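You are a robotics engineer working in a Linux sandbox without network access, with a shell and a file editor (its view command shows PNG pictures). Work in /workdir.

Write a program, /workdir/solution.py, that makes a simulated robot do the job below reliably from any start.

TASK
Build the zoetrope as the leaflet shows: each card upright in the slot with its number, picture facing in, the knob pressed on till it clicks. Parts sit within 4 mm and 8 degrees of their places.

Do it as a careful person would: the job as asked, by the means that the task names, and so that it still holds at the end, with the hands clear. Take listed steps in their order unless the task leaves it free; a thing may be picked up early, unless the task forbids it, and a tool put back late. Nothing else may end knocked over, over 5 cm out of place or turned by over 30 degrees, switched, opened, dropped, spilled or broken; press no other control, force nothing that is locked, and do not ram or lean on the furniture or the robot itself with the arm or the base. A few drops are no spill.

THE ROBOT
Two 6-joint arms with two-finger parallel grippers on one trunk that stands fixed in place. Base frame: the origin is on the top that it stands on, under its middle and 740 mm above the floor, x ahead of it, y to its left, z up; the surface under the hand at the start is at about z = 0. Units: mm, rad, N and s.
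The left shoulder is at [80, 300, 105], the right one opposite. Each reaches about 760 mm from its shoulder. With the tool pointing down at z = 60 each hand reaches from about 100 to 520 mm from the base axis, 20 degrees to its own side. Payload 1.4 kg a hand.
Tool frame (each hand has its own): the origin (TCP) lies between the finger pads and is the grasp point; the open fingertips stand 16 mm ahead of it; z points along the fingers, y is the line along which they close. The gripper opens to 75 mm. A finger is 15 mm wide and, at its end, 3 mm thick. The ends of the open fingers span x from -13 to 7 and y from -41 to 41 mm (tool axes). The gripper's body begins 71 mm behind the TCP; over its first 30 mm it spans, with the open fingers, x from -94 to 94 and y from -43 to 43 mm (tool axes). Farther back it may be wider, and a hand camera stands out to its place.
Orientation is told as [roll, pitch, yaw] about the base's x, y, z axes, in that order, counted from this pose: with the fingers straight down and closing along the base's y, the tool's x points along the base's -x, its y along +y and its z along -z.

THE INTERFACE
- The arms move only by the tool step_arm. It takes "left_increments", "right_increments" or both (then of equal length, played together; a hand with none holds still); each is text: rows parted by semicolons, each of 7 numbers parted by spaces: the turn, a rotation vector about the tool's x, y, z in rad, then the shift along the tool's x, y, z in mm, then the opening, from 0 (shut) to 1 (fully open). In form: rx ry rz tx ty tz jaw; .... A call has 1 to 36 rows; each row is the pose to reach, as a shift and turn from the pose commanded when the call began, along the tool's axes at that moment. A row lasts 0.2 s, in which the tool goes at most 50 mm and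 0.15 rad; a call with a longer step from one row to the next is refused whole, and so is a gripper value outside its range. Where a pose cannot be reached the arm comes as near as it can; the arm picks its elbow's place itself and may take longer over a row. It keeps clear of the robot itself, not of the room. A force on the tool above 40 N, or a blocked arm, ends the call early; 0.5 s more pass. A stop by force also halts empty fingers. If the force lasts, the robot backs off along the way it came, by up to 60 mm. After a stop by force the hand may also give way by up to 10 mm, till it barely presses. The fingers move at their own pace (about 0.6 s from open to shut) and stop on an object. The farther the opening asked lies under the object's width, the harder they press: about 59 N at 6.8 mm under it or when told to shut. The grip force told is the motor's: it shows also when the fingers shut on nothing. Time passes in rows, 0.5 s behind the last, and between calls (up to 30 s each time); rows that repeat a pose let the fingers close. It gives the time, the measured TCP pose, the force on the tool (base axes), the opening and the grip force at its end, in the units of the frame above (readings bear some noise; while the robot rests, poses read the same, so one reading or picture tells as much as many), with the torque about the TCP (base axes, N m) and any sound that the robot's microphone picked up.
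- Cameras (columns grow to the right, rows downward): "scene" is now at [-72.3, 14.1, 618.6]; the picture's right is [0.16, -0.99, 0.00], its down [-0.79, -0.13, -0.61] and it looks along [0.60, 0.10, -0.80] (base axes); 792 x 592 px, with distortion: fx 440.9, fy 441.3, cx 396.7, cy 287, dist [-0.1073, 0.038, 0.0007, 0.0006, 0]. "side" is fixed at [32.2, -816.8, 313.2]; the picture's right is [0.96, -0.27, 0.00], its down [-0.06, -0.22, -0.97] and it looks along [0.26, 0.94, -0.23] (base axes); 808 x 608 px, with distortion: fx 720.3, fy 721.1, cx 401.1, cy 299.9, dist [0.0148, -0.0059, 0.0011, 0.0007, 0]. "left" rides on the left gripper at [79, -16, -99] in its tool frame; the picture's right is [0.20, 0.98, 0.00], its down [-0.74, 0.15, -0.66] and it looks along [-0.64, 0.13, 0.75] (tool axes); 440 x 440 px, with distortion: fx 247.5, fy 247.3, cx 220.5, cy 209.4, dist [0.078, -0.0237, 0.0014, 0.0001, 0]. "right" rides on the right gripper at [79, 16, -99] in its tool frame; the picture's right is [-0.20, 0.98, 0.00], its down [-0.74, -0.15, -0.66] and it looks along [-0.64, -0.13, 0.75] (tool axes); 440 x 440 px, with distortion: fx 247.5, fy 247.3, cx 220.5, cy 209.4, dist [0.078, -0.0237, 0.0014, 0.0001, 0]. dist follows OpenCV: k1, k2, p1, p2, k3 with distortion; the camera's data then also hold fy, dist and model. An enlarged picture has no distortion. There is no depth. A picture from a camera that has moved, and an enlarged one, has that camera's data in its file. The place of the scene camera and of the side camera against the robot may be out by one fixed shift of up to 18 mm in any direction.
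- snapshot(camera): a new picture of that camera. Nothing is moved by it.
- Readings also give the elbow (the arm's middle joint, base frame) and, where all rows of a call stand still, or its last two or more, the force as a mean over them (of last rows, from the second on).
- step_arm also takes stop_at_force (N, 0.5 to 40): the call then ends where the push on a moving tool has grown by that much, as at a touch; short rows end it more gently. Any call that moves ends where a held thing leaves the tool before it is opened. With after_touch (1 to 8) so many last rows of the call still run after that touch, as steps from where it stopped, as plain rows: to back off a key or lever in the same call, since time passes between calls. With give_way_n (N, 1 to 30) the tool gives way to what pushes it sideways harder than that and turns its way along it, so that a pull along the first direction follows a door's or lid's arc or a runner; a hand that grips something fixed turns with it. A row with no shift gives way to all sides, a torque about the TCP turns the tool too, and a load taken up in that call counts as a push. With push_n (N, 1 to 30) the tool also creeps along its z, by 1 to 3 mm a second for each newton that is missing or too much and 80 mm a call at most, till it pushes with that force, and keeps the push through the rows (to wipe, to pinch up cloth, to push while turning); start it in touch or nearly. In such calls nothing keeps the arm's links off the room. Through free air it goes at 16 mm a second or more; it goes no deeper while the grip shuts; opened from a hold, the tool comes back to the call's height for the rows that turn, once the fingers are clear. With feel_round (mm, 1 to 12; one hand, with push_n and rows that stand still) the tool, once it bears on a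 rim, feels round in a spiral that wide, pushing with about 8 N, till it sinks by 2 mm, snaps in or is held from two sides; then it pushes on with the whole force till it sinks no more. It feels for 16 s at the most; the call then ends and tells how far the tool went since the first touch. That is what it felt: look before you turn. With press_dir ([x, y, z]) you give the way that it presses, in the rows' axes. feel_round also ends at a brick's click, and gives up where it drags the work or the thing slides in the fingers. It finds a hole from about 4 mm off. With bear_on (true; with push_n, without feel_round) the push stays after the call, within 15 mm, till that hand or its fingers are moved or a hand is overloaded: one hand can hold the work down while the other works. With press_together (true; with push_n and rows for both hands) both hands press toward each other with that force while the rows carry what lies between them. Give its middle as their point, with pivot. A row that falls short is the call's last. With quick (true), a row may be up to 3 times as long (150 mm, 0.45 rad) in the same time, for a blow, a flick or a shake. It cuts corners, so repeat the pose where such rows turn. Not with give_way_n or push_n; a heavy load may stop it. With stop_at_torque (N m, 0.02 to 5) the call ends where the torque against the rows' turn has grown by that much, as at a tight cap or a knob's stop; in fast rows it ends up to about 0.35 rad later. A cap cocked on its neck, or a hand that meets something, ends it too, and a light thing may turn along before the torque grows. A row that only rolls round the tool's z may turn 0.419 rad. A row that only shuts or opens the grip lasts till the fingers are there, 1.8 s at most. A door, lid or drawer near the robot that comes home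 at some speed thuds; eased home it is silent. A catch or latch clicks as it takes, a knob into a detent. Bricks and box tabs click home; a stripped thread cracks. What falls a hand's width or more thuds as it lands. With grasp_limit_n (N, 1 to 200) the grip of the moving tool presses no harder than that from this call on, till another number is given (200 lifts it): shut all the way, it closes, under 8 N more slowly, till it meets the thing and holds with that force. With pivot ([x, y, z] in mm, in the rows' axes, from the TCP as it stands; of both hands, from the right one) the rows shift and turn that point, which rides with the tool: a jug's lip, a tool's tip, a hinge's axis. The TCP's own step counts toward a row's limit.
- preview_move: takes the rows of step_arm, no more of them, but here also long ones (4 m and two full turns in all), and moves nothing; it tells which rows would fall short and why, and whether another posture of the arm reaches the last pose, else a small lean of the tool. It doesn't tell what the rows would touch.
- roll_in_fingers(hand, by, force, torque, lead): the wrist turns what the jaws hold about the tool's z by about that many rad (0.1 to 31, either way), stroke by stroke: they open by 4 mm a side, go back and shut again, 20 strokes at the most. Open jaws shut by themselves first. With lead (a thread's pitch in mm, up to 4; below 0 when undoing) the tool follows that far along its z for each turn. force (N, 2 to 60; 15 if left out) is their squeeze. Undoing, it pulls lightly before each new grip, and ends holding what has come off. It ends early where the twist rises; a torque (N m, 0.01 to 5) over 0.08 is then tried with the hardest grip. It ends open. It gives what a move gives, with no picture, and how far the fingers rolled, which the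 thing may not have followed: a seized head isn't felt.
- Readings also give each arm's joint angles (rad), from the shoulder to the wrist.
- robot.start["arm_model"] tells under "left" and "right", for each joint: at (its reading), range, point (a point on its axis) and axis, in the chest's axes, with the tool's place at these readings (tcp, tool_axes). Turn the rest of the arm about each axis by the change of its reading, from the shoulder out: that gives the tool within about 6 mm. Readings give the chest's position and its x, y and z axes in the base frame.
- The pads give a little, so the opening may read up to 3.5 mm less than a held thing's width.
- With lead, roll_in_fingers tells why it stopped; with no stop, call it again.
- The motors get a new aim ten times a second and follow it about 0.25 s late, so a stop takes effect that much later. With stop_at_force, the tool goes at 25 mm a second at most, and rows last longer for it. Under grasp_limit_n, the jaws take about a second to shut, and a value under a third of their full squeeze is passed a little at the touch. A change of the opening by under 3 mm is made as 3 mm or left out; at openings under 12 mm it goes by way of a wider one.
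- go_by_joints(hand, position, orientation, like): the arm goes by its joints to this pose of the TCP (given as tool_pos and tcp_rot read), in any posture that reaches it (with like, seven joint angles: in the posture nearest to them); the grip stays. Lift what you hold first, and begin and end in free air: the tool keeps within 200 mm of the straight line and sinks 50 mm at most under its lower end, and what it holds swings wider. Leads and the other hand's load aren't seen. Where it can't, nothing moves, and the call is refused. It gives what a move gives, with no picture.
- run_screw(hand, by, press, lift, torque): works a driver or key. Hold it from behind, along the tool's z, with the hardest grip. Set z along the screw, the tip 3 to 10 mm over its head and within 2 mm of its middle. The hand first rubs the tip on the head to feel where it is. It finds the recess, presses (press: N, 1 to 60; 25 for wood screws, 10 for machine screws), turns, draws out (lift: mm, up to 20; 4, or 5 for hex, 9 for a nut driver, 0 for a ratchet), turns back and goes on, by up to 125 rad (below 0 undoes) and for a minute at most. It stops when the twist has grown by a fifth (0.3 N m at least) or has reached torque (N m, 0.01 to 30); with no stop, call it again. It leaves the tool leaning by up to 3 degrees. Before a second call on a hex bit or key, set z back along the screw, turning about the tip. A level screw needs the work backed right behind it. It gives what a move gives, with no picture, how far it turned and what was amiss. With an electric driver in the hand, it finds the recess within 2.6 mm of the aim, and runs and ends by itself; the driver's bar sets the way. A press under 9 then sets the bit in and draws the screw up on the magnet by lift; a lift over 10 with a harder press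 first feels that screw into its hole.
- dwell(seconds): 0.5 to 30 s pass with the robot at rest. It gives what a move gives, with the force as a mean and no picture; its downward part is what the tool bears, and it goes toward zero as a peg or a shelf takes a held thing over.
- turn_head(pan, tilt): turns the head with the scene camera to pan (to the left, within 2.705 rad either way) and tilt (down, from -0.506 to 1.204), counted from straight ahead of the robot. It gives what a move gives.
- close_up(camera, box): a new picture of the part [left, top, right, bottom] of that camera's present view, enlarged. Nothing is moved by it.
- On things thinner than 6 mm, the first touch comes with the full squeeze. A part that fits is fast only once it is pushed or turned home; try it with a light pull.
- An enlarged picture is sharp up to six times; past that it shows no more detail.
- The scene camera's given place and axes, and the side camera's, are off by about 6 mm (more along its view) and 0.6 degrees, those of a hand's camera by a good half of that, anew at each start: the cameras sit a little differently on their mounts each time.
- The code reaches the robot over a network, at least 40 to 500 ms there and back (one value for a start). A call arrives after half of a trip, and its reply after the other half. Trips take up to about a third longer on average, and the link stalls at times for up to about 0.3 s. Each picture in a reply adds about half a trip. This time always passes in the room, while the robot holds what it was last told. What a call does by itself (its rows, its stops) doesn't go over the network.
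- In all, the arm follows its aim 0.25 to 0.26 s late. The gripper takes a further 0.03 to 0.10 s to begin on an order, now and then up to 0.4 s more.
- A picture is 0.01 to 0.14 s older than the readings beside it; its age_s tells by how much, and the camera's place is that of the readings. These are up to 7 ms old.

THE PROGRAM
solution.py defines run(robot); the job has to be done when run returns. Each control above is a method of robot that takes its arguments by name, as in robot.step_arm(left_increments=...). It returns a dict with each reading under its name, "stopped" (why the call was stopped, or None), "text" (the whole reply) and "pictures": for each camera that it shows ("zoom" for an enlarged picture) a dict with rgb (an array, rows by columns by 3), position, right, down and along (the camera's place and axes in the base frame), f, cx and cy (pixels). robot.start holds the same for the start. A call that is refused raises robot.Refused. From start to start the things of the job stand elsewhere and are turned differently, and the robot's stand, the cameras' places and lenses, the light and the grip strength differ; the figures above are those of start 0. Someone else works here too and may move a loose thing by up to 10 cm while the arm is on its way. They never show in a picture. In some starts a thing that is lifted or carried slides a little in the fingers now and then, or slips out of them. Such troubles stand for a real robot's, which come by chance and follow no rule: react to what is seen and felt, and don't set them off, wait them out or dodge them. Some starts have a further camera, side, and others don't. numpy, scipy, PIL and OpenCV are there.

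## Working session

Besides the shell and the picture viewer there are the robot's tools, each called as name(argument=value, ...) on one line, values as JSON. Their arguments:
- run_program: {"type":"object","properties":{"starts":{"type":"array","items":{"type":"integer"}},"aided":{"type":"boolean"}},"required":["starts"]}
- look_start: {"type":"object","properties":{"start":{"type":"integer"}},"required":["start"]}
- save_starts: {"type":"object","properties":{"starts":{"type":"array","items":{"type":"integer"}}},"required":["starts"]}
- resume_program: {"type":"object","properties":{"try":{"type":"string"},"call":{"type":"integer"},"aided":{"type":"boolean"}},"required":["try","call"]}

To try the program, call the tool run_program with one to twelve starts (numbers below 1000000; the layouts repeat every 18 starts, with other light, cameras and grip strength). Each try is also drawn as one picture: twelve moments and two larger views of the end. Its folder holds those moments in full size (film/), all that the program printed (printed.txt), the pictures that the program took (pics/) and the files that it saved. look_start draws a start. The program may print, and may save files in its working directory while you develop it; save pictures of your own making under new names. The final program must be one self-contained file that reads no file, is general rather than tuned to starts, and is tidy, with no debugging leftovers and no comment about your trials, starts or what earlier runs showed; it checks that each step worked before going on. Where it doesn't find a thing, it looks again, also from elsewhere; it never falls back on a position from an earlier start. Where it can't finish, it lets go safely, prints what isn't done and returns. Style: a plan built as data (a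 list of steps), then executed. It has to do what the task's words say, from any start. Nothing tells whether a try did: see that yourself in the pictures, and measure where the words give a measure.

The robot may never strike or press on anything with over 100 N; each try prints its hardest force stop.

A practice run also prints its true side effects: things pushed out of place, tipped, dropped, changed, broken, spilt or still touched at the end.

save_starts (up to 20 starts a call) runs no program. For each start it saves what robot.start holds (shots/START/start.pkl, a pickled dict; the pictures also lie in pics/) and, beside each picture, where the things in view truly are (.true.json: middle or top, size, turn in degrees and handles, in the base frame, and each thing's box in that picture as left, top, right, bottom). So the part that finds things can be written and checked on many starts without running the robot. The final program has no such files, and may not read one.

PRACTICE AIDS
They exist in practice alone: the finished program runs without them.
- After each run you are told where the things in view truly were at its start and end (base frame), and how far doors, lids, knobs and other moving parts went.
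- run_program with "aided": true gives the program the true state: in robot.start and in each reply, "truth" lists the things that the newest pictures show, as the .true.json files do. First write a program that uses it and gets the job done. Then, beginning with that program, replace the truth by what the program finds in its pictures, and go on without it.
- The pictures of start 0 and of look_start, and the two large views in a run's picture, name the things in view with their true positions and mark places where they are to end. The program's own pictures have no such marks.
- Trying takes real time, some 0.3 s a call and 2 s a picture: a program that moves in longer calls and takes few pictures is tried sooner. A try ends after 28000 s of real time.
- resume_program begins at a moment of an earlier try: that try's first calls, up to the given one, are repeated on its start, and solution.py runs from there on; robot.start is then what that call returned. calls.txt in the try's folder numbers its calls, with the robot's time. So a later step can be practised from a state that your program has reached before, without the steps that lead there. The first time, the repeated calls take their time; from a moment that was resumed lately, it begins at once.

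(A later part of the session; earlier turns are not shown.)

```bash
cd /workdir && sed -n 1,380p src/i_job.py
```

```text
# ---------------------------------------------------------------- taking and putting down

LIGHT_GRIP, GRIP_FORCE, FULL_GRIP = 8, 40, 200


class Handler(Planner):
    """Picks parts up and lets them go, and gets back to a safe state after trouble."""

    def __init__(self, robot):
        super().__init__(robot)
        self.astray = False         # whether the fingers have belied what the pictures seemed to show

    def lose(self, name, why):
        side = self.holder(name)
        if side:
            self.arms[side].held = None
            self.belief.attach(name, "board")
        self.belief.shape.pop(name, None)
        self.last_seen[name] = self.at(name)[:3, 3]
        raise Trouble(f"the {name} {why}")

    def miss(self, name, why):
        """Gives up on a part's place, unless it is in a hand, where `recover` checks on it."""
        if self.holder(name):
            raise Trouble(f"the {name} {why}")
        self.lose(name, why)

    def rise(self, side, height, **options):
        """Lifts a hand, and at least far enough for it and its load to be off the spindle."""
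        held = self.arms[side].held
        spindle = self.spindle_over(self.at(held)[:3, 3] if held else apply(self.at(side), PAD))
        self.line(side, raised(self.at(side), max(height, spindle + 14)), **options)

    def stand_by(self, side, busy):
        self.watch_from(other(side), apply(self.at("stand"), EZ * 110), busy)

    def reach_round(self, grasp, seen_by):
        """Brings the open fingers round a part, by sight. False if the part isn't there."""
        name, side, fingers = grasp.name, grasp.side, hand_shape(grasp.opening)
        _, across, ahead = (self.at(name) @ grasp.tool)[:3, :3].T
        away = -ahead if self.holder(name) else unit(EZ - across[2] * across)

        def over(height):
            T = self.at(name) @ grasp.tool
            return frame(None, away * (height + np.clip(0.7 - self.headroom([(T, fingers)]), 0, 2.5))) @ T

        pads = apply(over(0), PAD)
        body = apply(self.at(name), np.vstack([circle(PARTS[name].width / 2, z) for z in (0, PARTS[name].height)]))
        clear = max(((body - pads) @ away).max(), self.spindle_over(pads)) + 11
        self.travel(side, over(clear + 18), grasp.opening)
        idle = max(self.reply[side + "_ft_force"][2], 0)
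        for stage in range(5):
            if name not in self.look(side, *seen_by, frame_by=None if "disc" in seen_by else apply(self.at(name), PARTS[name].shape.cloud)):
                return False
            miss = (np.abs(apply(inv(self.at(side)) @ over(0), PAD) - PAD) / (2.0, 1.5, 3.0 if grasp.width == CARD_THICK else 1.3)).max()
            last = stage == 4 or self.reply[side + "_ft_force"][2] > idle + 9
            if miss < 1 + 1.5 * last:
                return True
            if last or self.headroom([(over(0), fingers)]) < -1:
                raise Trouble(f"the fingers don't get round the {name} that way")
            if stage:
                self.line(side, over(0), pace=12 if miss > 5 else 5, free=False)
            elif self.belief.deviation(side, name) < 2.5:
                self.line(side, over(clear), over(0), pace=14, free=False)
            else:
                self.line(side, over(clear), pace=14)

    def reach_for(self, grasp):
        name = grasp.name
        if not self.reach_round(grasp, ["disc", name] if self.belief.parent[name] == "disc" else [name, "board"]):
            self.miss(name, "is not where it was")

    def take(self, grasp):
        """Shuts a hand on a part."""
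        name, side, belief = grasp.name, grasp.side, self.belief
        self.reach_for(grasp)
        for press in (2, 0.5, -1):
            if grasp.by_edges:
                self.line(side, raised(self.at(name) @ grasp.tool, -press), pace=3, free=False, rest=2)
            self.grip(side, 0, grasp_limit_n=LIGHT_GRIP if grasp.by_edges else GRIP_FORCE)
            if self.arms[side].width < grasp.width + 0.5:
                break
        if abs(self.arms[side].width + 1.2 - grasp.width) > min(3, grasp.width / 2):
            self.astray = not grasp.by_edges
            self.miss(name, "was missed")
        giver, self.arms[side].held, self.arms[side].held_width = self.holder(name), name, grasp.width
        belief.attach(name, side)
        belief.loosen(name, doubt_of(0.04, 1.0) * (6 if grasp.by_edges else 1))
        if giver:
            self.open_hand(giver)

    def pick(self, name, grasp):
        side = grasp.side
        if grasp.turned_over:
            self.belief.shift(name, other_way_up(name))
        self.failed_grasps.append((side, self.at(name) @ grasp.tool))
        self.stand_by(side, [raised(T, rise) @ grasp.tool for T, rise in ((self.at(name), 0), (self.at(name), 60), (grasp.goal, 100), (grasp.goal, 0))])
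        self.take(grasp)
        low = self.at(side)
        self.rise(side, 30, pace=14, free=False, rest=0)
        self.check_hold(side)
        if grasp.width != CARD_THICK and not self.look(side, name):
            self.line(side, raised(low, 2), pace=10, free=False)
            self.lose(name, "doesn't show in the fingers")
        self.failed_grasps.pop()
        self.spare_room = SPARE_ROOM

    def drag(self, grasp):
        """Draws a part along under the fingertips; where it ends has to be seen afresh."""
        name, side = grasp.name, grasp.side
        shift = (grasp.goal - self.at(name))[:3, 3]
        self.failed_grasps.append((side, self.at(name) @ grasp.tool))
        self.park(other(side))
        self.reach_for(grasp)
        start = raised(self.at(name) @ grasp.tool, -4)
        self.last_seen[name] = self.at(name)[:3, 3] + shift
        if name in CARDS:
            tip, foot = (apply(self.at(name), X)[:, 2].min() for X in (apply(grasp.tool, FINGERTIP), ANY_CARD.cloud))
            shift[2] -= min(tip - foot - CARD_THICK, 7)
        self.line(side, start, frame(None, shift) @ start, pace=4, free=False)
        self.rise(side, 45, pace=14, free=False)

    def pick_or_drag(self, name, grasp):
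        """Picks a part up, unless there is no grasp or only an awkward one and it can be drawn into the open."""
        awkward = not grasp or grasp.cost > (17 if name in CARDS else 27)
        drag = awkward and self.belief.parent[name] != "stand" and self.choose_drag(name)
        if drag:
            self.drag(drag)
        elif grasp:
            self.pick(name, grasp)
        else:
            self.last_seen[name], self.spare_room = self.at(name)[:3, 3], self.spare_room - 3
            self.withdraw()
            raise Trouble(f"the {name} lies where no hand can take it")

    def hand_over(self, name, cases):
        """Passes a part to the other hand, which takes it by its top. If that can't be, it is laid in the open to be taken anew."""
        giver, grasp = self.holder(name), self.meeting(name, cases)
        if not grasp:
            return self.set_aside(giver)
        self.park(grasp.side)
        self.travel(giver, self.hand_for(giver, grasp.goal))
        self.belief.loosen(name, self.slippage(name))
        for camera in (giver, "scene"):
            self.look(camera, name)
        self.failed_grasps.append((grasp.side, self.at(name) @ grasp.tool))
        self.take(grasp)
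        self.failed_grasps.pop()
        self.line(giver, self.at(giver) @ BACK, pace=14, free=False)
        self.check_hold(grasp.side)
        self.park(giver)

    def check_hold(self, side):
        arm = self.arms[side]
        if arm.width < 0.6 * arm.held_width - 0.8:
            self.lose(arm.held, "is not in the fingers")

    def hand_for(self, side, goal):
        return goal @ inv(self.belief.place[self.arms[side].held])

    def carry(self, side, *goals, **options):
        self.line(side, *(self.hand_for(side, goal) for goal in goals), **options)

    def open_hand(self, side):
        self.arms[side].held = None
        self.grip(side, min(self.arms[side].width + 13, FULL_OPENING))

    def let_go(self, side, parent, T, doubt):
        self.belief.put(self.arms[side].held, parent, T, doubt)
        self.open_hand(side)
        self.rise(side, 30, pace=20, rest=1, free=False)

    def put_down(self, side, goal):
        name = self.arms[side].held
        self.travel(side, self.hand_for(side, raised(goal, 28)))
        self.check_hold(side)
        self.sight(self.take_bearings(side), name, 0.5)
        self.look("scene", name)
        self.carry(side, raised(goal, 14), raised(goal, -1 - min(self.belief.deviation("board", name), 4)), pace=7, free=False)
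        self.let_go(side, "board", inv(self.at("board")) @ goal, doubt_of(0.03, 4))
        if not self.look(side, name):
            self.lose(name, "didn't stay where it was put")

    def set_aside(self, side):
        """Puts a held part down on a free spot, in the way that it rests best."""
        name = self.arms[side].held
        hanging = DOWN @ self.belief.place[name][:3, :3]
        resting = [rot(EY * s * math.pi / 2) for s in (-1, 1)] if name in CARDS else [np.eye(3)]
        for R, spot in product((*resting, hanging), self.free_spots(name)):
            grasp = self.choose(name, self.lying_at(name, spot, R))
            if grasp:
                return self.put_down(side, grasp.goal)
        raise Trouble(f"there is no room to put the {name} down")

    def fetch(self, name, goals):
        """Gets a part into a hand in a way that suits one of the goals, and gives that grasp."""
        for _ in range(6):
            if name in self.last_seen:
                self.find(name)
            side, grasp = self.holder(name), self.choose(name, goals)
            if not side:
                detour = not grasp and self.detour(name, goals)
                self.pick_or_drag(name, grasp or detour or self.choose_any(name))
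                if self.holder(name) and grasp:
                    return grasp
                if self.holder(name) and detour:
                    self.put_down(detour.side, detour.goal)
            elif grasp:
                return grasp
            elif self.arms[side].held_width == STEM:
                places = [goals] + [self.lying_at(name, spot) for spot in self.free_spots(name)]
                self.hand_over(name, [(place, None, self.rater([name])) for place in places])
            else:
                self.set_aside(side)
        raise Trouble(f"the {name} won't lie so that it can be taken")

    def recover(self):
        """Opens empty fingers and draws back a hand that is among the things, so that a step can begin again."""
        for side in sorted(SIDES, key=lambda side: bool(self.arms[side].held)):
            arm = self.arms[side]
            with suppress(Trouble):
                if arm.held:
                    self.check_hold(side)
            with suppress(Trouble, self.robot.Refused):
                if not arm.held and arm.jaw == 0:
                    self.open_hand(side)
                self.ease_off(side)
                if math.dist(*(self.at(hand)[:3, 3] for hand in SIDES)) < 80:
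                    self.line(side, self.at(side) @ BACK, pace=14, free=False)
                elif self.room(side, self.belief.joints[side], self.obstacles([arm.held]), arm.width) < 25:
                    self.rise(side, 35, pace=14, free=False)
            with suppress(self.robot.Refused):
                if not arm.in_step:
                    self.take_aim(side)

    def free_hands(self):
        for side in SIDES:
            if self.arms[side].held:
                self.set_aside(side)

    def withdraw(self):
        for side in sorted(SIDES, key=lambda side: -self.at(side)[2, 3]):
            with suppress(Trouble):
                self.park(side)
        for side in SIDES:
            self.park(side)


# ---------------------------------------------------------------- the steps

MOUTH = DISC_TOP - SLOT_FLOOR
IN_SLOT, ON_SEAT = doubt_of((0.04, 0.04, 0.02), (0.3, 1.2, 1.0)), doubt_of((0.01, 0.01, 0.05), (0.3, 0.3, 2.5))


def landmarks(name, wide=True):
    """What a part's place is gauged against. The largest comes first, since a small thing is easily mistaken."""
    marks = ["disc"] if name in CARDS else ["stand", *STACK[2 - (wide and name == "ring"):STACK.index(name)]]
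    return sorted(marks, key=lambda mark: -PARTS[mark].patch)


class Builder(Handler):
    """The steps of the job. Each checks its result, and can be run again after trouble."""

    def __init__(self, robot):
        super().__init__(robot)
        self.disturbed = set()

    def wake(self):
        """Clears the view, and finds how each hand's camera sits by its own fingers."""
        for side, arm in self.arms.items():
            self.take_aim(side, 40)
            for jaw in (FULL_OPENING, 16):
                if jaw != arm.jaw:
                    self.park(side, jaw=jaw)
                self.sight(self.picture(side, apply(self.at(side), hand_shape(arm.width).rows[:, :3]), 10), side, 0.45)

    def sees_stand(self, camera):
        """Looks at the board and the stand, or at the disc once that hides the stand."""
        hidden = self.belief.parent.get("disc") == "stand" and "disc" in self.belief.shape
        marks = ("board", "disc") if hidden else ("stand", "board")
        return any(set(self.look(camera, *marks)) - {"board"} for _ in range(3))

    def calibrate(self):
        """Ties each free arm to the board by a look at the stand."""
        point, cloud = apply(self.at("stand"), EZ * 110), self.obstacles(["board"])

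        def cost(side, T):
            return self.strain(side, T, FULL_OPENING, cloud) + max(130 - T[2, 3], 0) + 250 / math.dist(T[:3, 3], point)

        for side in self.empty_hands():
            self.travel_to_best(self.viewpoints([side], point, (-0.6, 0, 0.6), (0.45, 0.6), (270, 330, 400, 470)), cost)
            if not self.sees_stand(side):
                raise Trouble(f"the {side} camera doesn't see the stand")

    def reorient(self):
        """Doubts what was learnt of the arms and of where things are, and checks it all by sight."""
        self.astray = False
        if "board" not in self.belief.shape:
            return
        self.withdraw()
        self.face(bearing(self.at("stand")[:3, 3]))
        self.belief.loosen("board", doubt_of((0, 0, 0.04), (15, 15, 0)))
        if not self.sees_stand("scene"):
            raise Trouble("the head's camera doesn't see the stand")
        for name in (*STACK, *CARDS):
            if name in self.belief.shape and self.belief.parent[name] == "board":
                self.sight(self.view_of("scene", name), name, 0.6)
        for side in self.empty_hands():
            self.belief.loosen_arm(side, 3)
        self.calibrate()

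    def find_parts(self):
        chart = self.chart("scene")
        for name in ("disc", "ring", "collar", "sleeve", "knob", "washer"):
            if name not in self.belief.shape:
                self.find(name, chart)
                chart = self.chart("scene") if PARTS[name].patch > 50 else chart

    def misfit(self, name, goal):
        """How far a part's foot is off a goal, in the goal's axes."""
        return (inv(goal) @ self.at(name))[:3, 3]

    def fell_into_place(self, name, parent, T, doubt):
        """Whether a part that went missing over its place is seen in it."""
        if name not in self.last_seen or math.dist(self.last_seen[name][:2], (self.at(parent) @ T)[:2, 3]) > 10:
            return False
        self.belief.put(name, parent, T, doubt, PARTS[name].shape)
        for camera in CAMERAS:
            view = self.view_of(camera, parent, name)
            if max(self.sight(view, mark) for mark in landmarks(name)) and self.sight(view, name, 0.65):
                del self.last_seen[name]
                return True
        del self.belief.shape[name]
        return False

    # The parts on the spindle

    def on_spindle(self, turn, height, aside=0.0):
        return self.at("stand") @ frame(rot(EZ * turn), EZ * height + aside)

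    def seat_of(self, name):
        return raised(spun(bearing(self.belief.between("stand", name)[0][:3, 0])), PARTS[name].seat)

    def gauge(self, name, side, wide=False):
        """Where a part's foot is against the stand's, seen from two or three sides."""
        X = apply(self.at(name), PARTS[name].shape.cloud * ((0.4, 0.4, 1) if name == "ring" else 1))
        X = np.vstack([X, apply(self.at("stand"), np.outer((0 if name == "disc" else 90, SPINDLE_TIP), EZ))])
        things, seen = (*landmarks(name, wide), name), False
        for camera in (other(side), "scene", side) if name == "ring" else (side, other(side), "scene"):
            if seen and self.belief.deviation("stand", name) < 0.45 + 0.5 * wide:
                break
            view = self.view_of(camera, *things, frame_by=None if wide else X)
            for thing in things:
                fit = self.sight(view, thing)
                suspect = SIDES.keys() & ({self.holder(name)} - {camera} if thing == name else {camera})
                if not fit and suspect and thing in (name, "ring") and self.in_view(view, thing) > 0.2:
                    fit = self.sight_again(view, thing, suspect.pop())
            seen |= bool(fit)
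        if not seen:
            self.miss(name, "is not to be seen at the spindle")
        return self.misfit(name, self.at("stand"))

    def lower_onto_spindle(self, name):
        """Fetches a part and takes it down the spindle as far as the hand has room. Gives that hand."""
        part = PARTS[name]
        spokes = bearing(self.belief.place["disc"][:3, 0]) + np.arange(3) * part.period
        turns = spokes if name == "ring" else [bearing(turn[:3, 0]) for turn in ROUND]
        grasp = self.fetch(name, [self.on_spindle(turn, part.seat) for turn in turns])
        side, turn, entry = grasp.side, bearing((inv(self.at("stand")) @ grasp.goal)[:3, 0]), SPINDLE_TIP - part.recess
        self.travel(side, self.hand_for(side, self.on_spindle(turn, SPINDLE_TIP + 20)))
        self.stand_by(side, [self.hand_for(side, grasp.goal)])
        self.check_hold(side)
        self.belief.loosen(name, doubt_of(0.02, 0.5))
        self.gauge(name, side, wide=True)
        inside, aside = max(entry - 10, part.seat + 3), np.zeros(3)
        for attempt in range(5):
            for _ in range(4):
                self.carry(side, self.on_spindle(turn, entry + 3, aside), pace=7, rest=2)
```

```bash
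cd /workdir && sed -n 380,730p src/i_job.py
```

```text
                self.carry(side, self.on_spindle(turn, entry + 3, aside), pace=7, rest=2)
                if norm((self.gauge(name, side) - aside)[:2]) < 1.0:
                    break
            self.carry(side, self.on_spindle(turn, inside, aside), pace=3.5, free=False, rest=1 + 2 * bool(attempt), press=min(attempt, 2) * 1.5)
            off = self.gauge(name, side)
            if norm(off[:2]) > 5:
                raise Trouble(f"the {name} slid past the spindle")
            if off[2] < max(entry - 5, inside + 3):
                break
            aside = -1.5 * unit(off * (1, 1, 0)) if attempt == 1 else rot(EZ * 2 * math.pi / 3) @ aside
        else:
            raise Trouble(f"the {name} doesn't go on the spindle")
        low = max(part.seat + 3, SPINDLE_TIP - free_length(name, inv(self.belief.place[name])))
        if inside - low > 45:
            self.carry(side, self.on_spindle(turn, low + 25), pace=14, free=False, rest=1)
            self.gauge(name, side)
        self.carry(side, self.on_spindle(turn, low), pace=8, free=False)
        return side

    def seated(self, name):
        """Whether a part on the spindle is down on its seat all round."""
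        for camera in sorted(SIDES, key=lambda side: math.dist(self.at(side)[:2, 3], self.at(name)[:2, 3])):
            height = self.gauge(name, camera, wide=True)[2] - PARTS[name].seat
            if -5 < height < 2.8 - tilt(self.belief.place[name]) * PARTS[name].patch / 2:
                return True
            for part in STACK[2:STACK.index(name)] + [name]:
                self.belief.loosen(part, ON_SEAT)
        return False

    def check_seat(self, name):
        if not self.seated(name):
            raise Trouble(f"the {name} is not down on its seat")

    def thread(self, name):
        if not self.fell_into_place(name, "stand", self.seat_of(name), ON_SEAT):
            side = self.lower_onto_spindle(name)
            self.let_go(side, "stand", self.seat_of(name), ON_SEAT)
        self.check_seat(name)

    def clicked(self):
        return "snap" in self.heard or "click" in self.heard

    def bear_down(self, side, name):
        """Presses a part ever harder, till it clicks or the hand slides on it, and eases off."""
        home = raised(self.at(side), PARTS[name].seat - self.misfit(name, self.at("stand"))[2])
        q = self.belief.joints_for(side, home)
        with suppress(Trouble):
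            for press in np.arange(2, 15, 1.5):
                force, sunk = norm(self.reply[side + "_ft_force"]), home[2, 3] - self.at(side)[2, 3]
                if not self.clicked() and force < 33 and sunk < 3 + force / 5:
                    self.drive(side, [q], free=False, press=press, start=q)
        with suppress(Trouble):
            self.line(side, raised(self.at(side), 1.5), free=False)
        self.belief.loosen("stand", doubt_of((0, 0, 0.03), (1.5, 1.5, 0)))

    def press_top(self, name):
        pose, top = self.at(name), EZ * PARTS[name].height
        grasp = self.choose_touch(name, (grasp for side in self.empty_hands() for grasp in presses_on(name, side, pose, [top])))
        self.failed_grasps.append((grasp.side, pose @ grasp.tool))
        self.stand_by(grasp.side, [pose @ grasp.tool])
        self.reach_for(grasp)
        self.bear_down(grasp.side, name)
        self.rise(grasp.side, 30, pace=14, free=False)

    def press_on(self, name):
        """Presses a part on as it is held, and if it slides in the fingers before it clicks, from above."""
        loose = self.belief.parent[name] != "stand" or name in self.last_seen
        if loose and not self.fell_into_place(name, "stand", raised(self.seat_of(name), 3), ON_SEAT):
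            self.heard = ""
            side = self.lower_onto_spindle(name)
            self.grip(side, 0, grasp_limit_n=FULL_GRIP)
            self.bear_down(side, name)
            self.let_go(side, "stand", raised(self.seat_of(name), 3 * (not self.clicked())), ON_SEAT)
        if not self.clicked():
            self.press_top(name)
        self.check_seat(name)
        if not self.clicked():
            raise Trouble(f"the {name} didn't click")

    # The cards

    def cards_in_disc(self):
        off = {name: inv(SLOTS[name]) @ self.belief.place[name] for name in CARDS if self.belief.parent[name] == "disc"}
        return [name for name, T in off.items() if name not in self.last_seen and T.diagonal().min() > 0.75 and norm(T[:3, 3]) < 15]

    def turn_disc(self, angle):
        """Turns the disc by its hub."""
        for _ in range(6):
            if abs(angle) < 0.14:
                return
            stroke, rate = angle / math.ceil(abs(angle) / 2.2), self.rater([arm.held for arm in self.arms.values()])
            grasps = [Grasp("disc", side, turn @ grip_frame(30, lean)) for side, lean, turn in product(self.empty_hands(), LEANS[3:12], ROUND)]
            for stroke in (stroke, stroke / 2, stroke / 4):
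                grasp = cheapest(replace(g, cost=sum(rate(g, self.at("disc") @ spun(a), 95) for a in (0, stroke))) for g in grasps)
                if grasp and grasp.cost < 14:
                    break
            if not grasp:
                break
            side, tool = grasp.side, grasp.tool
            self.stand_by(side, [self.at("disc") @ spun(a) @ tool for a in (0, stroke, stroke / 2)])
            if not self.reach_round(grasp, ["disc", "sleeve"]):
                break
            self.grip(side, 0, grasp_limit_n=15)
            start = self.belief.place["disc"]
            self.line(side, *(self.at("disc") @ spun(a) @ tool for a in np.linspace(0, stroke, 12)[1:]), pace=38, free=False, rest=2)
            self.grip(side, grasp.opening)
            self.belief.shift("disc", spun(stroke), doubt_of((0.003, 0.003, 0.06), 0))
            self.look(side, "disc", "sleeve")
            self.line(side, raised(self.at("disc") @ tool, 85), pace=25, rest=1, free=False)
            self.look(side, "disc", "sleeve")
            angle = wrap(angle - bearing((inv(start) @ self.belief.place["disc"])[:3, 0]))
        raise Trouble("the disc can't be turned")

    def bring_slot_round(self, name):
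        """Turns the disc, unless a card goes in easily as it stands, so that it and the next few do. False if no turn helps."""
        count, grasp = len(ROUND), self.choose(name, [self.slot(name)])
        if grasp and grasp.cost < 8:
            return True
        grasps = [self.choose(name, *case) for case in self.turnings(name)]
        costs = np.array([grasp.cost if grasp else math.inf for grasp in grasps])
        easy = costs < costs.min() + 2.0
        if easy.any() and costs[0] > costs.min() + 3.5:
            def run_of(k):
                following = [(k - 2 * step) % count for step in range(min(4, len(CARDS) - CARDS.index(name)))]
                return np.cumprod(easy[following]).sum() - 0.02 * np.minimum(costs[following], 20).sum() - 0.02 * min(k, count - k)
            self.turn_disc(wrap(max(range(count), key=run_of) * 2 * math.pi / count))
        return easy.any()

    def fetch_card(self, name):
        """Gets a card into a hand by its top, and its slot within that hand's reach."""
        for _ in range(8):
            if name in self.last_seen:
                self.find(name)
            held = self.holder(name) and Grasp(name, self.holder(name), inv(self.belief.place[name]))
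            if not (held and (held.by_edges or apply(held.tool, PAD)[2] < 35)) and self.bring_slot_round(name):
                break
            if held:
                self.hand_over(name, self.turnings(name))
            else:
                self.pick_or_drag(name, self.choose_any(name))
        else:
            raise Trouble(f"the {name} can't be got hold of")
        grasp = self.choose(name, [self.slot(name)])
        if not grasp:
            raise Trouble(f"the slot of the {name} is out of reach")
        if self.holder(name):
            self.stand_by(grasp.side, [raised(grasp.goal, rise) @ grasp.tool for rise in (100, 0)])
        else:
            self.pick(name, grasp)
        return grasp.side

    def see_cards(self, names, spin, least_facing=0.2):
        """Looks at the disc and some cards with every camera, those that face a card first. Gives the cards that are plainly missing."""
        self.belief.loosen("disc", doubt_of((0.002, 0.002, spin), 0))
        views = [self.view_of(camera, "disc", *names) for camera in CAMERAS]
        views, missing = [view for view in views if self.sight(view, "disc")], []
        for name in names:
            worth = {view: self.facing(view.camera, name) * self.in_view(view, name) ** 2 for view in views}
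            useful, fit = [view for view in views if self.facing(view.camera, name) >= least_facing], 0.0
            for view in sorted(useful, key=worth.get, reverse=True):
                fit = max(fit, self.sight(view, name, 0.45, may_have_moved=fit < 0.7))
            if not fit and any(self.in_view(view, name) > 0.6 for view in useful):
                missing.append(name)
        return missing

    def insert(self, name):
        self.disturbed |= {card for card in CARDS if math.dist(SLOTS[card][:3, 3], SLOTS[name][:3, 3]) < 2.5 * CARD_WIDTH}
        side, belief = self.fetch_card(name), self.belief

        def near(out, up):
            return self.slot(name) @ frame(None, (out, 0, up))

        def gauge(spin):
            self.check_hold(side)
            belief.loosen(name, 0.05 * self.slippage(name))
            self.see_cards([name], spin)
            return self.misfit(name, self.slot(name))

        self.travel(side, self.hand_for(side, near(24, MOUTH + 20)))
        self.stand_by(side, [self.hand_for(side, near(0, 0))])
        self.check_hold(side)
        belief.loosen(name, self.slippage(name))
        if self.see_cards([name], 0.02, 0):
            raise Trouble(f"the {name} is not to be seen at its slot")
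        way = [near(7, MOUTH + 4)]
        for _ in range(3):
            for _ in range(5):
                self.carry(side, *way, near(0, MOUTH + 2.5), pace=7, rest=2)
                off = gauge(0.01)[:2]
                way = [near(off[0], MOUTH + 4)] if norm(off) > 4.5 else []
                if norm(off) > 12 or (np.abs(off) < (1.2, 0.9)).all():
                    break
            if way:
                raise Trouble(f"the {name} is not over its slot")
            self.carry(side, near(0, 0.5), pace=2.5, free=False, rest=1)
            height = gauge(0.04)[2]
            if 4 < height < MOUTH - 2:
                self.carry(side, near(0, 0.5), pace=2.5, free=False, rest=3, press=1)
                height = gauge(0.04)[2]
            if height < max(4, 6.8 - belief.deviation("disc", name)):
                return self.let_go(side, "disc", SLOTS[name], IN_SLOT)
            way = [raised(self.at(name), 3)]
        raise Trouble(f"the {name} doesn't go into its slot")

    def skew(self, name):
        """How far a card in the disc is from standing right, as a share of what will pass."""
        corners = block([0], (-CARD_WIDTH / 2, CARD_WIDTH / 2), (0, CARD_HEIGHT))
        return np.abs((apply(inv(SLOTS[name]) @ self.belief.place[name], corners) - corners) / (6.0, 3.4, 3.0)).max()

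    def suspects(self, names):
        """Those of some cards that seem askew in their slots, and those that seem to be gone."""
        for name in names:
            self.belief.put(name, "disc", SLOTS[name], IN_SLOT)
        missing = self.see_cards(names, 0.03) if names else []
        return [name for name in names if self.skew(name) > 1], missing

    def askew_cards(self):
        """Looks at the cards that a hand has been near, and from close by at any that seem wrong. Gives those that are askew."""
        askew, missing = self.suspects([name for name in self.cards_in_disc() if name in self.disturbed])
        self.disturbed = {*askew, *missing}
        for name in askew + missing:
            with suppress(Trouble):
                self.go_to_see(name)
            askew, missing = self.suspects([name])
            if missing:
                self.lose(name, "is not in its slot")
            if not askew:
                self.disturbed.remove(name)
        return sorted(self.disturbed)

    def room_over_slot(self, name):
        others = [apply(self.belief.place[card], PARTS[card].shape.cloud) for card in self.cards_in_disc() if card != name]
        return min((gap([(SLOTS[name], PARTS[name].shape)], cloud, 1.0) for cloud in others), default=1.0)

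    def stand_cards(self, *names):
        """Stands some cards in their slots, and stands up again any that are pushed askew."""
        for _ in range(len(names) + 4):
            for name in names:
                self.fell_into_place(name, "disc", SLOTS[name], IN_SLOT)
            wrong = self.askew_cards() + [name for name in names if name not in self.cards_in_disc()]
            if not wrong:
                return
            self.insert(max(wrong, key=lambda name: (self.room_over_slot(name), bool(self.holder(name)))))
        raise Trouble("the cards don't stay upright")

    def tip_back(self, name):
        """Pushes the top of a card that leans outward till it is upright."""
        grasp = self.choose_touch(name, (grasp for side in self.empty_hands() for grasp in nudges_of(name, side)))
        side = grasp.side
        self.failed_grasps.append((side, self.at("disc") @ grasp.tool))
        self.stand_by(side, [self.at("disc") @ grasp.tool])
        if not self.reach_round(grasp, ["disc"]):
            raise Trouble(f"the disc is not to be seen from over the {name}")
        start = self.at("disc") @ grasp.tool
        self.line(side, frame(None, -(NUDGE + 1) * self.slot(name)[:3, 0]) @ start, pace=2, free=False, rest=2)
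        self.line(side, start, raised(start, 35), pace=10, free=False, rest=1)
        self.failed_grasps.pop()

    def check_cards(self):
        """Sees that all cards are in their slots and that none leans outward, where the ring would land on it."""
        for _ in range(6):
            for side in sorted(SIDES, key=lambda side: -math.dist(self.at(side)[:2, 3], self.at("stand")[:2, 3])):
                self.stand_by(side, [self.at(side)])
            self.disturbed = set(CARDS)
            if self.askew_cards() or self.cards_in_disc() != CARDS:
                self.stand_cards(*CARDS)
                continue
            leaning = [name for name in CARDS if (inv(SLOTS[name]) @ self.belief.place[name])[0, 2] > 0.032]
            if not leaning:
                return
            for name in leaning:
                self.tip_back(name)
        raise Trouble("the cards don't stay upright")

    def cap_cards(self, name):
        """Puts the ring over the cards' tops. If they have held it up, it is laid aside while they are seen to again."""
        if name in self.last_seen and not self.fell_into_place(name, "stand", self.seat_of(name), ON_SEAT):
            self.find(name)
        if self.belief.parent[name] == "stand" and self.seated(name):
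            return
        if math.dist(self.at(name)[:2, 3], self.at("stand")[:2, 3]) < PARTS[name].patch:
            self.disturbed = set(CARDS)
            self.fetch(name, [self.on_spindle(bearing(turn[:3, 0]), PARTS[name].seat) for turn in ROUND])
        if self.disturbed:
            self.free_hands()
            self.check_cards()
        self.thread(name)

    def check_whole(self):
        self.disturbed = set(CARDS)
        wrong = self.askew_cards()
        wrong += [name for name in ("disc", "ring", "knob") if abs(self.gauge(name, "left", wide=True)[2] - PARTS[name].seat) > 3]
        if wrong:
            raise Trouble(f"out of place: {', '.join(wrong)}")


# ---------------------------------------------------------------- the plan

@dataclass(frozen=True)
class Step:
    aim: str
    action: callable
    arguments: tuple = ()
    attempts: int = 8
    made_up_later: bool = False


PLAN = [
    Step("clear the view and check the hands' cameras", Builder.wake),
    Step("find the stand and the board", Builder.find_board),
    Step("find and read the cards", Builder.find_cards),
    Step("find the other parts", Builder.find_parts),
    Step("look at the stand with each hand", Builder.calibrate),
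    *(Step(f"put the {name} on the spindle", Builder.thread, (name,)) for name in ("collar", "disc", "sleeve")),
    *(Step(f"stand {name} in its slot", Builder.stand_cards, (name,), attempts=5, made_up_later=True) for name in CARDS),
    Step("see that all the cards stand upright in their slots", Builder.check_cards),
    Step("put the ring over the cards", Builder.cap_cards, ("ring",)),
    Step("put the washer on the spindle", Builder.thread, ("washer",)),
    Step("press the knob on till it clicks", Builder.press_on, ("knob",)),
    Step("check the finished zoetrope", Builder.check_whole, attempts=2),
]
LET_GO = Step("put down what the hands hold", Builder.free_hands, attempts=4)
WITHDRAW = Step("take the hands clear", Builder.withdraw, attempts=4)


def carry_out(builder, step):
    for attempt in range(step.attempts):
        try:
            if builder.astray or attempt == 3:
                builder.reorient()
            step.action(builder, *step.arguments)
            return True
        except Exception as trouble:        # whatever went wrong, the hands have to get to a safe state
            print(f"{step.aim}: {trouble}")
            builder.recover()
    return False


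def run(robot):
    builder = Builder(robot)
    for k, step in enumerate(PLAN):
        if not carry_out(builder, step):
            carry_out(builder, LET_GO)
            if not step.made_up_later:
                print("Not done: " + "; ".join(step.aim for step in PLAN[k:]))
                break
    carry_out(builder, WITHDRAW)
```

```bash
cd /workdir && cat seg.sh; cat devlog.py | head -120; grep -n "get round" runs/035_start2017/log.txt
```

```text
#!/bin/bash
cd /workdir; awk -v a=$2 -v b=$3 '$1>=a && $1<=b' runs/$1/log.txt | grep -v "see+ .* disc\|${X:-zzzz}" | sed 's/ dq \[[^]]*\]//; s/ [0-9.]*s$//; s/  */ /g; s/\[ /[/g; s/ \]/]/g; s/score //; s/step //' | cut -c1-150


import os, pickle, time, traceback
np.set_printoptions(precision=1, suppress=True, linewidth=220)
LOG = open('log.txt', 'a'); CALLS = [0]; T0 = time.time(); os.makedirs('dbg', exist_ok=True); TRUTH = []
def log(*a): LOG.write(' '.join(map(str, ('%3d' % CALLS[0], *a))) + '\n'); LOG.flush()
_print = print
def print(*a):
    import sys; e = sys.exc_info()[1]
    if e and type(e).__name__ not in ('Trouble', 'Refused'): log('CRASH', traceback.format_exc())
    log('PRINT', *a)
def show(T): return '%s r%s' % (T[:3, 3], np.degrees(rotvec(T[:3, :3])))
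class Counted:
    def __init__(s, r): s.__dict__['r'] = r
    def __getattr__(s, k):
        v = getattr(s.r, k)
        if k in ('start', 'Refused'): return v
        def f(**kw):
            CALLS[0] += 1
            if os.path.exists('/workdir/STOP') or os.path.exists('STOP'): raise SystemError('stopped by hand')
            try: out = v(**kw)
            except s.r.Refused as e:
                log('REFUSED', k, e); raise
            if out.get('truth'): TRUTH[:] = out['truth']
            if out.get('stopped'): log('STOPPED', out['stopped'])
            known = ('left_', 'right_', 'left joints', 'right joints', 'chest', 'head pan', 'time_s', 'truth')
            extra = [l for l in out.get('text', '').split('\n') if l.strip() and not l.startswith(known)]
            if extra and k not in ('snapshot', 'close_up'): log('TEXT', ' | '.join(extra)[:400], [key for key in out if not key.startswith(known)])
            return out
        return f
def wrapm(cls, name):
    old = getattr(cls, name)
    def deco(f): setattr(cls, name, lambda s, *a, **k: f(old, s, *a, **k))
    return deco
@wrapm(Rig, 'drive')
def _(old, s, side, path, *a, **k):
    q0 = s.belief.joints[side]; t = time.time(); t0 = s.reply['time_s']; P = lambda q: forward(side, q)[:3, 3]
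    old(s, side, path, *a, **k)
    log(' drive', side, 'by', P(path[-1]) - P(q0), 'short', P(path[-1]) - P(s.belief.joints[side]), 'dq', (path[-1] - s.belief.joints[side]) * 1000, 'F', s.reply[side + '_ft_force'], 'w', s.arms[side].width, '%.1fs' % (time.time() - t))
DROPS = {}
@wrapm(Rig, 'travel')
def _(old, s, side, T, *a, **k):
    arm = s.arms[side]
    if arm.held not in DROPS: return old(s, side, T, *a, **k)
    share = DROPS.pop(arm.held); send = s.send
    def dropping(hand, poses, **o):
        if hand != side: return send(hand, poses, **o)
        k0 = max(1, min(30, int(share * (len(poses) - 4)))); log('DROPPING', arm.held, k0, len(poses)); count = [0]
        def row(T):
            count[0] += 1; arm.jaw = arm.width + 8 if k0 < count[0] <= k0 + 2 else 0; return Arm.row(arm, T)
        arm.row = row
        try: send(side, poses[:k0 + 3] + [poses[:k0 + 3][-1]] * 3, **o)
        finally: del arm.row; arm.jaw = 0
        raise Trouble('dropped on purpose')
    s.send = dropping
    try: old(s, side, T, *a, **k)
    finally: del s.send
@wrapm(Finder, 'look_closer')
def _(old, s, name):
    ok = old(s, name); report('CLOSER %s' % ok, s, name); return ok
def report(tag, s, name):
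    T = s.at(name); c = apply(T, PARTS[name].shape.middle)
    tr = min(TRUTH, key=lambda t: math.dist(t['centre'], c), default=None)
    log(tag, name, c, 'tilt %.0f yaw %.0f' % (math.degrees(tilt(T)), math.degrees(bearing(T[:3, 0]))), *((tr['name'], c - tr['centre'], tr['tilt'], tr['yaw']) if tr and math.dist(tr['centre'], c) < 25 else ()))
@wrapm(Rig, 'grip')
def _(old, s, side, jaw, **k):
    old(s, side, jaw, **k); log(' grip', side, jaw, '->', s.arms[side].width, s.reply[side + '_grasp_force'])
@wrapm(Eyes, 'picture')
def _(old, s, *a, **k):
    v = old(s, *a, **k); v.n = CALLS[0]; v.dbg = v.rgb[..., ::-1].copy(); cv2.imwrite('dbg/%03d.jpg' % v.n, v.dbg)
    pickle.dump((dict(rgb=cv2.imencode('.jpg', v.rgb, [1, 97, cv2.IMWRITE_JPEG_SAMPLING_FACTOR, cv2.IMWRITE_JPEG_SAMPLING_FACTOR_444])[1], f=v.f[0], fy=v.f[1], cx=v.c[0], cy=v.c[1]), v.camera, state_of(s)), open('dbg/%03d.pkl' % v.n, 'wb'))
    return v
def state_of(s):
    b = s.belief
    return dict(belief=dict(parent=dict(b.parent), place=dict(b.place), rows=dict(b.rows), joints=dict(b.joints), offsets={k: v.copy() for k, v in b.offsets.items()}, P=b.P.copy()),
                arms={k: {n: v for n, v in vars(a).items() if n != 'camera'} for k, a in s.arms.items()}, shapes=list(b.shape), calls=CALLS[0],
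                rest={k: v for k, v in vars(s).items() if k not in ('robot', 'belief', 'arms', 'at', 'reply', 'variation')})
def shape_named(n):
    return PARTS[n].shape if n in PARTS else dict(board=BOARD, holder=HOLDER, peg=PEG, leaflet=LEAFLET).get(n.split()[0])
def restore(s, st):
    vars(s.belief).update(st['belief']); vars(s).update(st.get('rest', {}))
    for k, a in st['arms'].items(): vars(s.arms[k]).update(a)
    s.belief.shape = {n: shape_named(n) for n in st['shapes'] if shape_named(n)}
@wrapm(Eyes, 'match')
def _(old, s, view, name, shape, *a, **k):
    t = time.time(); out = old(s, view, name, shape, *a, **k); m = out[0]; tag = '  see' + ('+' if a or k else '')
    if m is None: log(tag, view.camera, name, 'nothing')
    else:
        R = s.at(name)[:3, :3]
        log(tag, view.camera, name, 'score %.2f/%.2f n %d sur %.1f' % (m.score, m.closure, m.count, m.surprise), 'step', R @ m.step[3:], np.degrees(R @ m.step[:3]), '%.2fs' % (time.time() - t))
        if hasattr(view, 'dbg'):
            e = shape.outline(inv(m.M)[:3, 3]); uv = image_edges(view, m.M, *e[:3])[1][s.visibility(view.camera, name, shape)(m.M, e[0])]
            for p in uv[view.shows(uv)]: cv2.circle(view.dbg, tuple(np.round(p * 8).astype(int)), 6, (0, 255, 0) if m.score > .36 else (255, 0, 0), -1, cv2.LINE_AA, 3)
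            cv2.imwrite('dbg/%03d.jpg' % view.n, view.dbg)
    return out
@wrapm(Builder, 'misfit')
def _(old, s, name, goal):
    T = inv(goal) @ s.at(name)
    log(' rel', name, show(T if name in CARDS else T @ spun(-bearing(T[:3, 0]))), '%.2f' % s.belief.deviation('disc' if name in CARDS else 'stand', name)); return old(s, name, goal)
@wrapm(Handler, 'pick')
def _(old, s, name, g):
    if g: log('PICK', name, g.side, 'edges' * bool(g.by_edges), 'cost %.1f lean %.0f' % (g.cost, math.degrees(math.pi - tilt(g.tool))), 'at', s.at(name)[:3, 3], 'q', s.belief.joints_for(g.side, s.at(name) @ (other_way_up(name) if g.turned_over else np.eye(4)) @ g.tool), 'to', g.goal[:3, 3], s.belief.joints_for(g.side, g.goal @ g.tool))
    old(s, name, g); log(' in hand', show(g.tool @ s.belief.place[name]))
@wrapm(Handler, 'drag')
def _(old, s, g):
    log('DRAG', g.name, g.side, 'cost %.1f' % g.cost, 'at', apply(g.tool, FINGERTIP.mean(0)), 'by', (g.goal - s.at(g.name))[:3, 3], 'tool z', (s.at(g.name) @ g.tool)[:3, 2]); old(s, g)
@wrapm(Builder, 'skew')
def _(old, s, name):
    v = old(s, name); log(' skew' if v < 0.8 else 'SKEW', name, '%.2f' % v, show(inv(SLOTS[name]) @ s.belief.place[name])); return v
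@wrapm(Planner, 'meeting')
def _(old, s, name, cases):
    t = time.process_time(); g = old(s, name, cases); log('MEET', name, g and (g.side, round(g.cost, 1), show(g.goal)), '%.0fs' % (time.process_time() - t)); return g
@wrapm(Builder, 'turn_disc')
def _(old, s, a): log('TURN', round(math.degrees(a))); old(s, a)
@wrapm(Finder, 'settle')
def _(old, s, find):
    old(s, find); name = find.name; report('REFOUND %s %.2f' % (find.view.camera, find.score) if name in s.last_seen else 'FOUND', s, name)
@wrapm(Builder, 'reorient')
def _(old, s): log('REORIENT'); old(s); log('REORIENTED', show(s.at('board')))
@wrapm(Eyes, 'sight_again')
1452:682 PRINT see that all the cards stand upright in their slots: the fingers don't get round the card 4 that way
1518:703 PRINT see that all the cards stand upright in their slots: the fingers don't get round the card 4 that way
1584:724 PRINT see that all the cards stand upright in their slots: the fingers don't get round the card 4 that way
```

```bash
cd /workdir && ./seg.sh 035_start2017 660 750 | grep -v " see " | head -90
```

```text
660 drive right by [-0.2 1.4 -30.8] short [-0.4 -1.3 -1.6] F [1.0, -0.3, 6.0] w 39.7
662 drive right by [-1.5 -1.2 -2.] short [-0.4 -1.6 -1.7] F [1.9, 3.5, 9.1] w 40.0
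664 drive right by [-1.2 -1.2 -4.6] short [-1. -0.8 -4.2] F [2.3, 3.6, 16.3] w 39.7
665 grip right 0 -> 34.9 5.8
666 drive right by [-1.7 -0.3 -2.5] short [-2.2 -0.5 -2.7] F [-0.1, -2.3, 10.7] w 31.7
667 grip right 0 -> 31.7 6.9
668 drive right by [0.4 -0.3 29.9] short [1.1 -0. 0.] F [1.4, 1.4, -0.9] w 31.7
669 in hand [2.3 -0.5 1.5] r[-1.4 -0.9 -1.4]
669 MEET card 4 ('left', np.float64(12.3), '[250.7 -161.2 250.3] r[-93.9 -7.2 55.6]')
670 drive right by [95.7 -139.2 210.8] short [0.2 1.2 -1.5] F [0.2, 0.8, 0.9] w 31.7
673 drive left by [55.3 -724.5 12.3] short [2. -3.2 -5.4] F [1.2, 3.6, -0.1] w 18.9
675 drive left by [31.5 -28.2 6.5] short [-3.3 -4.3 -5.7] F [-1.7, 3.7, -0.8] w 18.9
677 drive left by [-3. -3.2 -6.2] short [-0.8 -3.2 -2.7] F [0.5, 1.9, -0.3] w 18.9
679 drive left by [-2.3 -3.9 -2.1] short [-2.1 -3. -5.5] F [-0.9, 1.1, -1.1] w 18.9
681 drive left by [-2.1 -2.7 -5.7] short [-1.6 -3.8 -3.7] F [-0.2, -2.8, -1.3] w 18.9
683 drive left by [-29.4 25.7 -8.9] short [-1.7 -3.6 -3.8] F [2.0, -1.9, 2.4] w 18.9
684 drive left by [62.4 158.9 -97.1] short [-1.4 -0.2 0.2] F [-0.9, 1.0, -0.8] w 74.9
685 drive right by [-97.4 -23.7 -57.8] short [-0.1 -1.7 0.3] F [1.6, -0.8, 1.1] w 31.7
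688 see+ right card 7 0.68/0.66 n 122 sur 1.5 [-1.9 -1.6 1.8] [0.8 -1.8 -1.8]
688 skew card 1 0.08 [0.1 0.2 0.2] r[-0.1 0.4 0.1]
688 skew card 2 0.09 [0.1 0.3 0.1] r[-0. 0.1 -0.1]
688 skew card 3 0.03 [0. 0.1 -0.1] r[0. -0.1 -0.]
688 skew card 5 0.15 [0.2 -0.5 -0.] r[0. 0. 1.4]
688 skew card 6 0.10 [0. 0.3 0.1] r[0.2 -0.1 0.7]
688 skew card 7 0.16 [-0.3 -0.4 0.3] r[-0.5 -0.3 -1.3]
688 skew card 8 0.12 [-0. -0.1 0.3] r[-0.3 0.1 0.2]
688 skew card 9 0.15 [-0.1 0.5 0.2] r[-0. 0.3 -0.6]
688 skew card 10 0.13 [-0.1 0.1 0.1] r[-0.3 0.2 -0.4]
688 skew card 11 0.07 [-0. -0.2 0.1] r[-0. -0.2 -0.]
688 skew card 12 0.17 [0. 0.5 0.1] r[-0. -0.2 0.4]
688 MEET card 4 ('left', np.float64(13.8), '[245.7 -165.3 154.1] r[-97.4 17.8 77.]')
689 drive left by [-118. 558.2 80.1] short [2.4 1.5 5.4] F [-0.5, -3.1, -3.3] w 74.9
690 drive right by [95.9 23.2 -34.3] short [0.5 0.4 -0.6] F [0.1, 0.8, 2.4] w 31.7
694 drive left by [48.7 -727.4 -76.9] short [0.1 0. -7.8] F [0.6, 1.9, -0.9] w 19.2
696 drive left by [32.2 -24.9 -2.7] short [-2.7 -2.9 -7.6] F [-0.8, 1.6, -0.3] w 19.2
698 drive left by [-2.5 -2.2 -8.3] short [-2.3 -4.2 -4.1] F [-0.5, 1.0, 2.1] w 19.2
700 drive left by [-2.4 -4.1 -3.9] short [-2.2 -2.4 -6.8] F [-1.0, 4.4, 2.2] w 19.2
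702 drive left by [-2.2 -2.9 -6.8] short [-2. -3.4 -7.8] F [0.2, -1.4, -0.8] w 19.2
704 drive left by [-29.9 26.4 -3.2] short [-1.1 -3.2 -4.1] F [0.9, -3.7, -1.4] w 19.2
706 drive right by [76. -8. -9.1] short [-0.1 -1.4 -1.1] F [0.2, -0.1, 1.6] w 31.4
707 drive left by [22.4 198.3 8.6] short [-1.5 1.6 -0.3] F [0.5, -3.4, 2.8] w 74.6
710 see+ scene card 8 0.68/0.76 n 168 sur 0.2 [-0.9 0.3 0.9] [-0.1 0.4 0.3]
710 skew card 1 0.53 [0.7 -1. 1.5] r[-0.3 0.7 -0.4]
710 skew card 2 0.08 [0.1 0.2 0.1] r[-0. 0.2 0.2]
710 skew card 3 0.04 [0.1 0.1 -0.1] r[0.1 -0.1 -0.3]
710 skew card 5 0.14 [0.3 -0.3 0.1] r[-0.1 0.1 1.6]
710 skew card 6 0.27 [-0.1 -0.4 0.6] r[-0.8 -0.7 -1.6]
710 skew card 7 0.13 [-0.3 0.3 0.3] r[-0.2 -0.1 -0.6]
710 skew card 8 0.09 [-0. 0.2 0.1] r[-0.1 0.2 0.5]
710 skew card 9 0.18 [-0.1 0.5 0.1] r[-0.1 0.4 -0.6]
710 skew card 10 0.20 [0.1 0.4 0.] r[-0.3 0.2 -0.6]
710 skew card 11 0.09 [0. -0.1 0.2] r[0.1 -0.4 0.3]
710 skew card 12 0.27 [0. 0.6 0.1] r[-0.3 -0.2 0.1]
710 MEET card 4 ('left', np.float64(14.5), '[340. -165.2 250.1] r[-92.5 2.8 47.4]')
711 drive left by [-76.3 524.3 60.7] short [0.2 0.4 5.] F [-0.1, -2.4, -0.3] w 74.6
712 drive right by [13.6 6.5 100.4] short [-0.1 0.7 1.4] F [0.2, 0.2, 0.7] w 31.4
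715 drive left by [163.2 -715.9 4.7] short [-0.2 0.6 -6.2] F [-1.1, 0.9, -1.0] w 17.3
717 drive left by [21.6 -31.5 9.1] short [-2.4 -1.9 -4.5] F [-2.7, 2.5, -1.0] w 17.3
719 drive left by [-1.5 0.2 -5.8] short [-0.3 -1. -1.5] F [3.1, -3.1, -0.8] w 17.3
720 see+ left card 4 0.93/0.91 n 137 sur 0.4 [-1.7 -1.2 1.4] [-0.4 -0.2 0.2]
721 drive left by [-2.2 -2.3 -0.5] short [-1.4 -2.4 -2.7] F [0.5, 1.3, 0.9] w 17.3
723 drive left by [-1.3 -2.3 -2.9] short [-1.2 -2.5 -4.1] F [0.5, -1.1, 1.2] w 17.3
725 drive left by [-21.8 30.9 -13.] short [-1. -3.9 -3.6] F [2.8, -3.6, -1.0] w 17.3
726 drive left by [27.1 198.5 -91.5] short [-1.7 0.7 0.3] F [-2.0, 0.7, -0.8] w 74.9
727 drive right by [-134.2 14.1 -78.4] short [-0.6 -1.2 0.7] F [-1.3, -1.9, -2.8] w 31.4
730 see+ right card 7 0.69/0.72 n 122 sur 0.7 [-0.7 -0.3 1.] [0.6 -1.6 -2.2]
730 see+ scene card 8 0.69/0.75 n 170 sur 0.7 [-1.9 0.5 2.1] [0.2 0.2 0.6]
730 skew card 1 0.10 [0.2 -0. 0.] r[-0.3 0.2 -0.4]
730 skew card 2 0.44 [0.6 -0.5 1.3] r[-0.2 1. 0.7]
730 skew card 3 0.05 [0.1 0.2 0.] r[0. -0.1 -0.1]
730 skew card 5 0.52 [-0.5 -0.6 -1.] r[0.4 -2.2 -0.9]
730 skew card 6 0.13 [0.1 -0.2 0.3] r[-0.4 -0.3 -0.8]
730 skew card 7 0.14 [-0. 0.4 0.1] r[-0.1 -0.2 0.]
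730 skew card 8 0.18 [-0.3 0.2 0.5] r[-0.2 0.1 -0.2]
730 skew card 9 0.16 [-0.1 0.5 0.2] r[-0. 0.1 -0.4]
730 skew card 10 0.11 [-0.1 0.2 0.2] r[-0.2 -0. 0.2]
730 skew card 11 0.21 [0. -0. 0.3] r[0.4 -0.8 -1.3]
730 skew card 12 0.25 [-0. 0.3 -0.3] r[-0.5 0.8 -0.9]
730 MEET card 4 ('left', np.float64(13.6), '[250.7 -161.4 258.8] r[-87.3 -24.8 29.9]')
731 drive left by [-193.1 511.5 81.1] short [2.1 1.2 6.1] F [-0.4, -0.3, -2.9] w 74.9
732 drive right by [43.3 -13.7 84.1] short [0.6 -0.2 -1.2] F [1.3, -0.6, 2.5] w 31.4
736 drive left by [67.2 -714.2 20.9] short [-4.6 -3.4 -4.4] F [-1.6, 3.3, 1.1] w 19.2
738 drive left by [17.1 -34. 13.1] short [-3.6 -2.4 -6.] F [-1.3, 3.3, -0.5] w 19.2
740 drive left by [-3.5 -1.1 -7.] short [-1.5 -1.9 -0.4] F [1.3, -0.6, 1.6] w 19.2
742 drive left by [-3.1 -2.4 -0.4] short [-0.8 -0.4 -4.1] F [-0.9, 4.6, -1.0] w 19.2
744 drive left by [-0.9 -0.3 -4.4] short [-1.2 -1.1 -2.9] F [0.0, 0.4, 2.8] w 19.2
746 grip left 0 -> 2.2 44.4
747 grip right 44.4 -> 44.5 0.1
748 drive right by [-30.4 -24.7 1.8] short [0.3 1.4 -0.7] F [1.9, 0.3, 0.4] w 44.5
749 drive right by [-64.2 -449.4 -28.1] short [1.8 2.3 1.5] F [0.1, 3.4, -4.3] w 44.5
```

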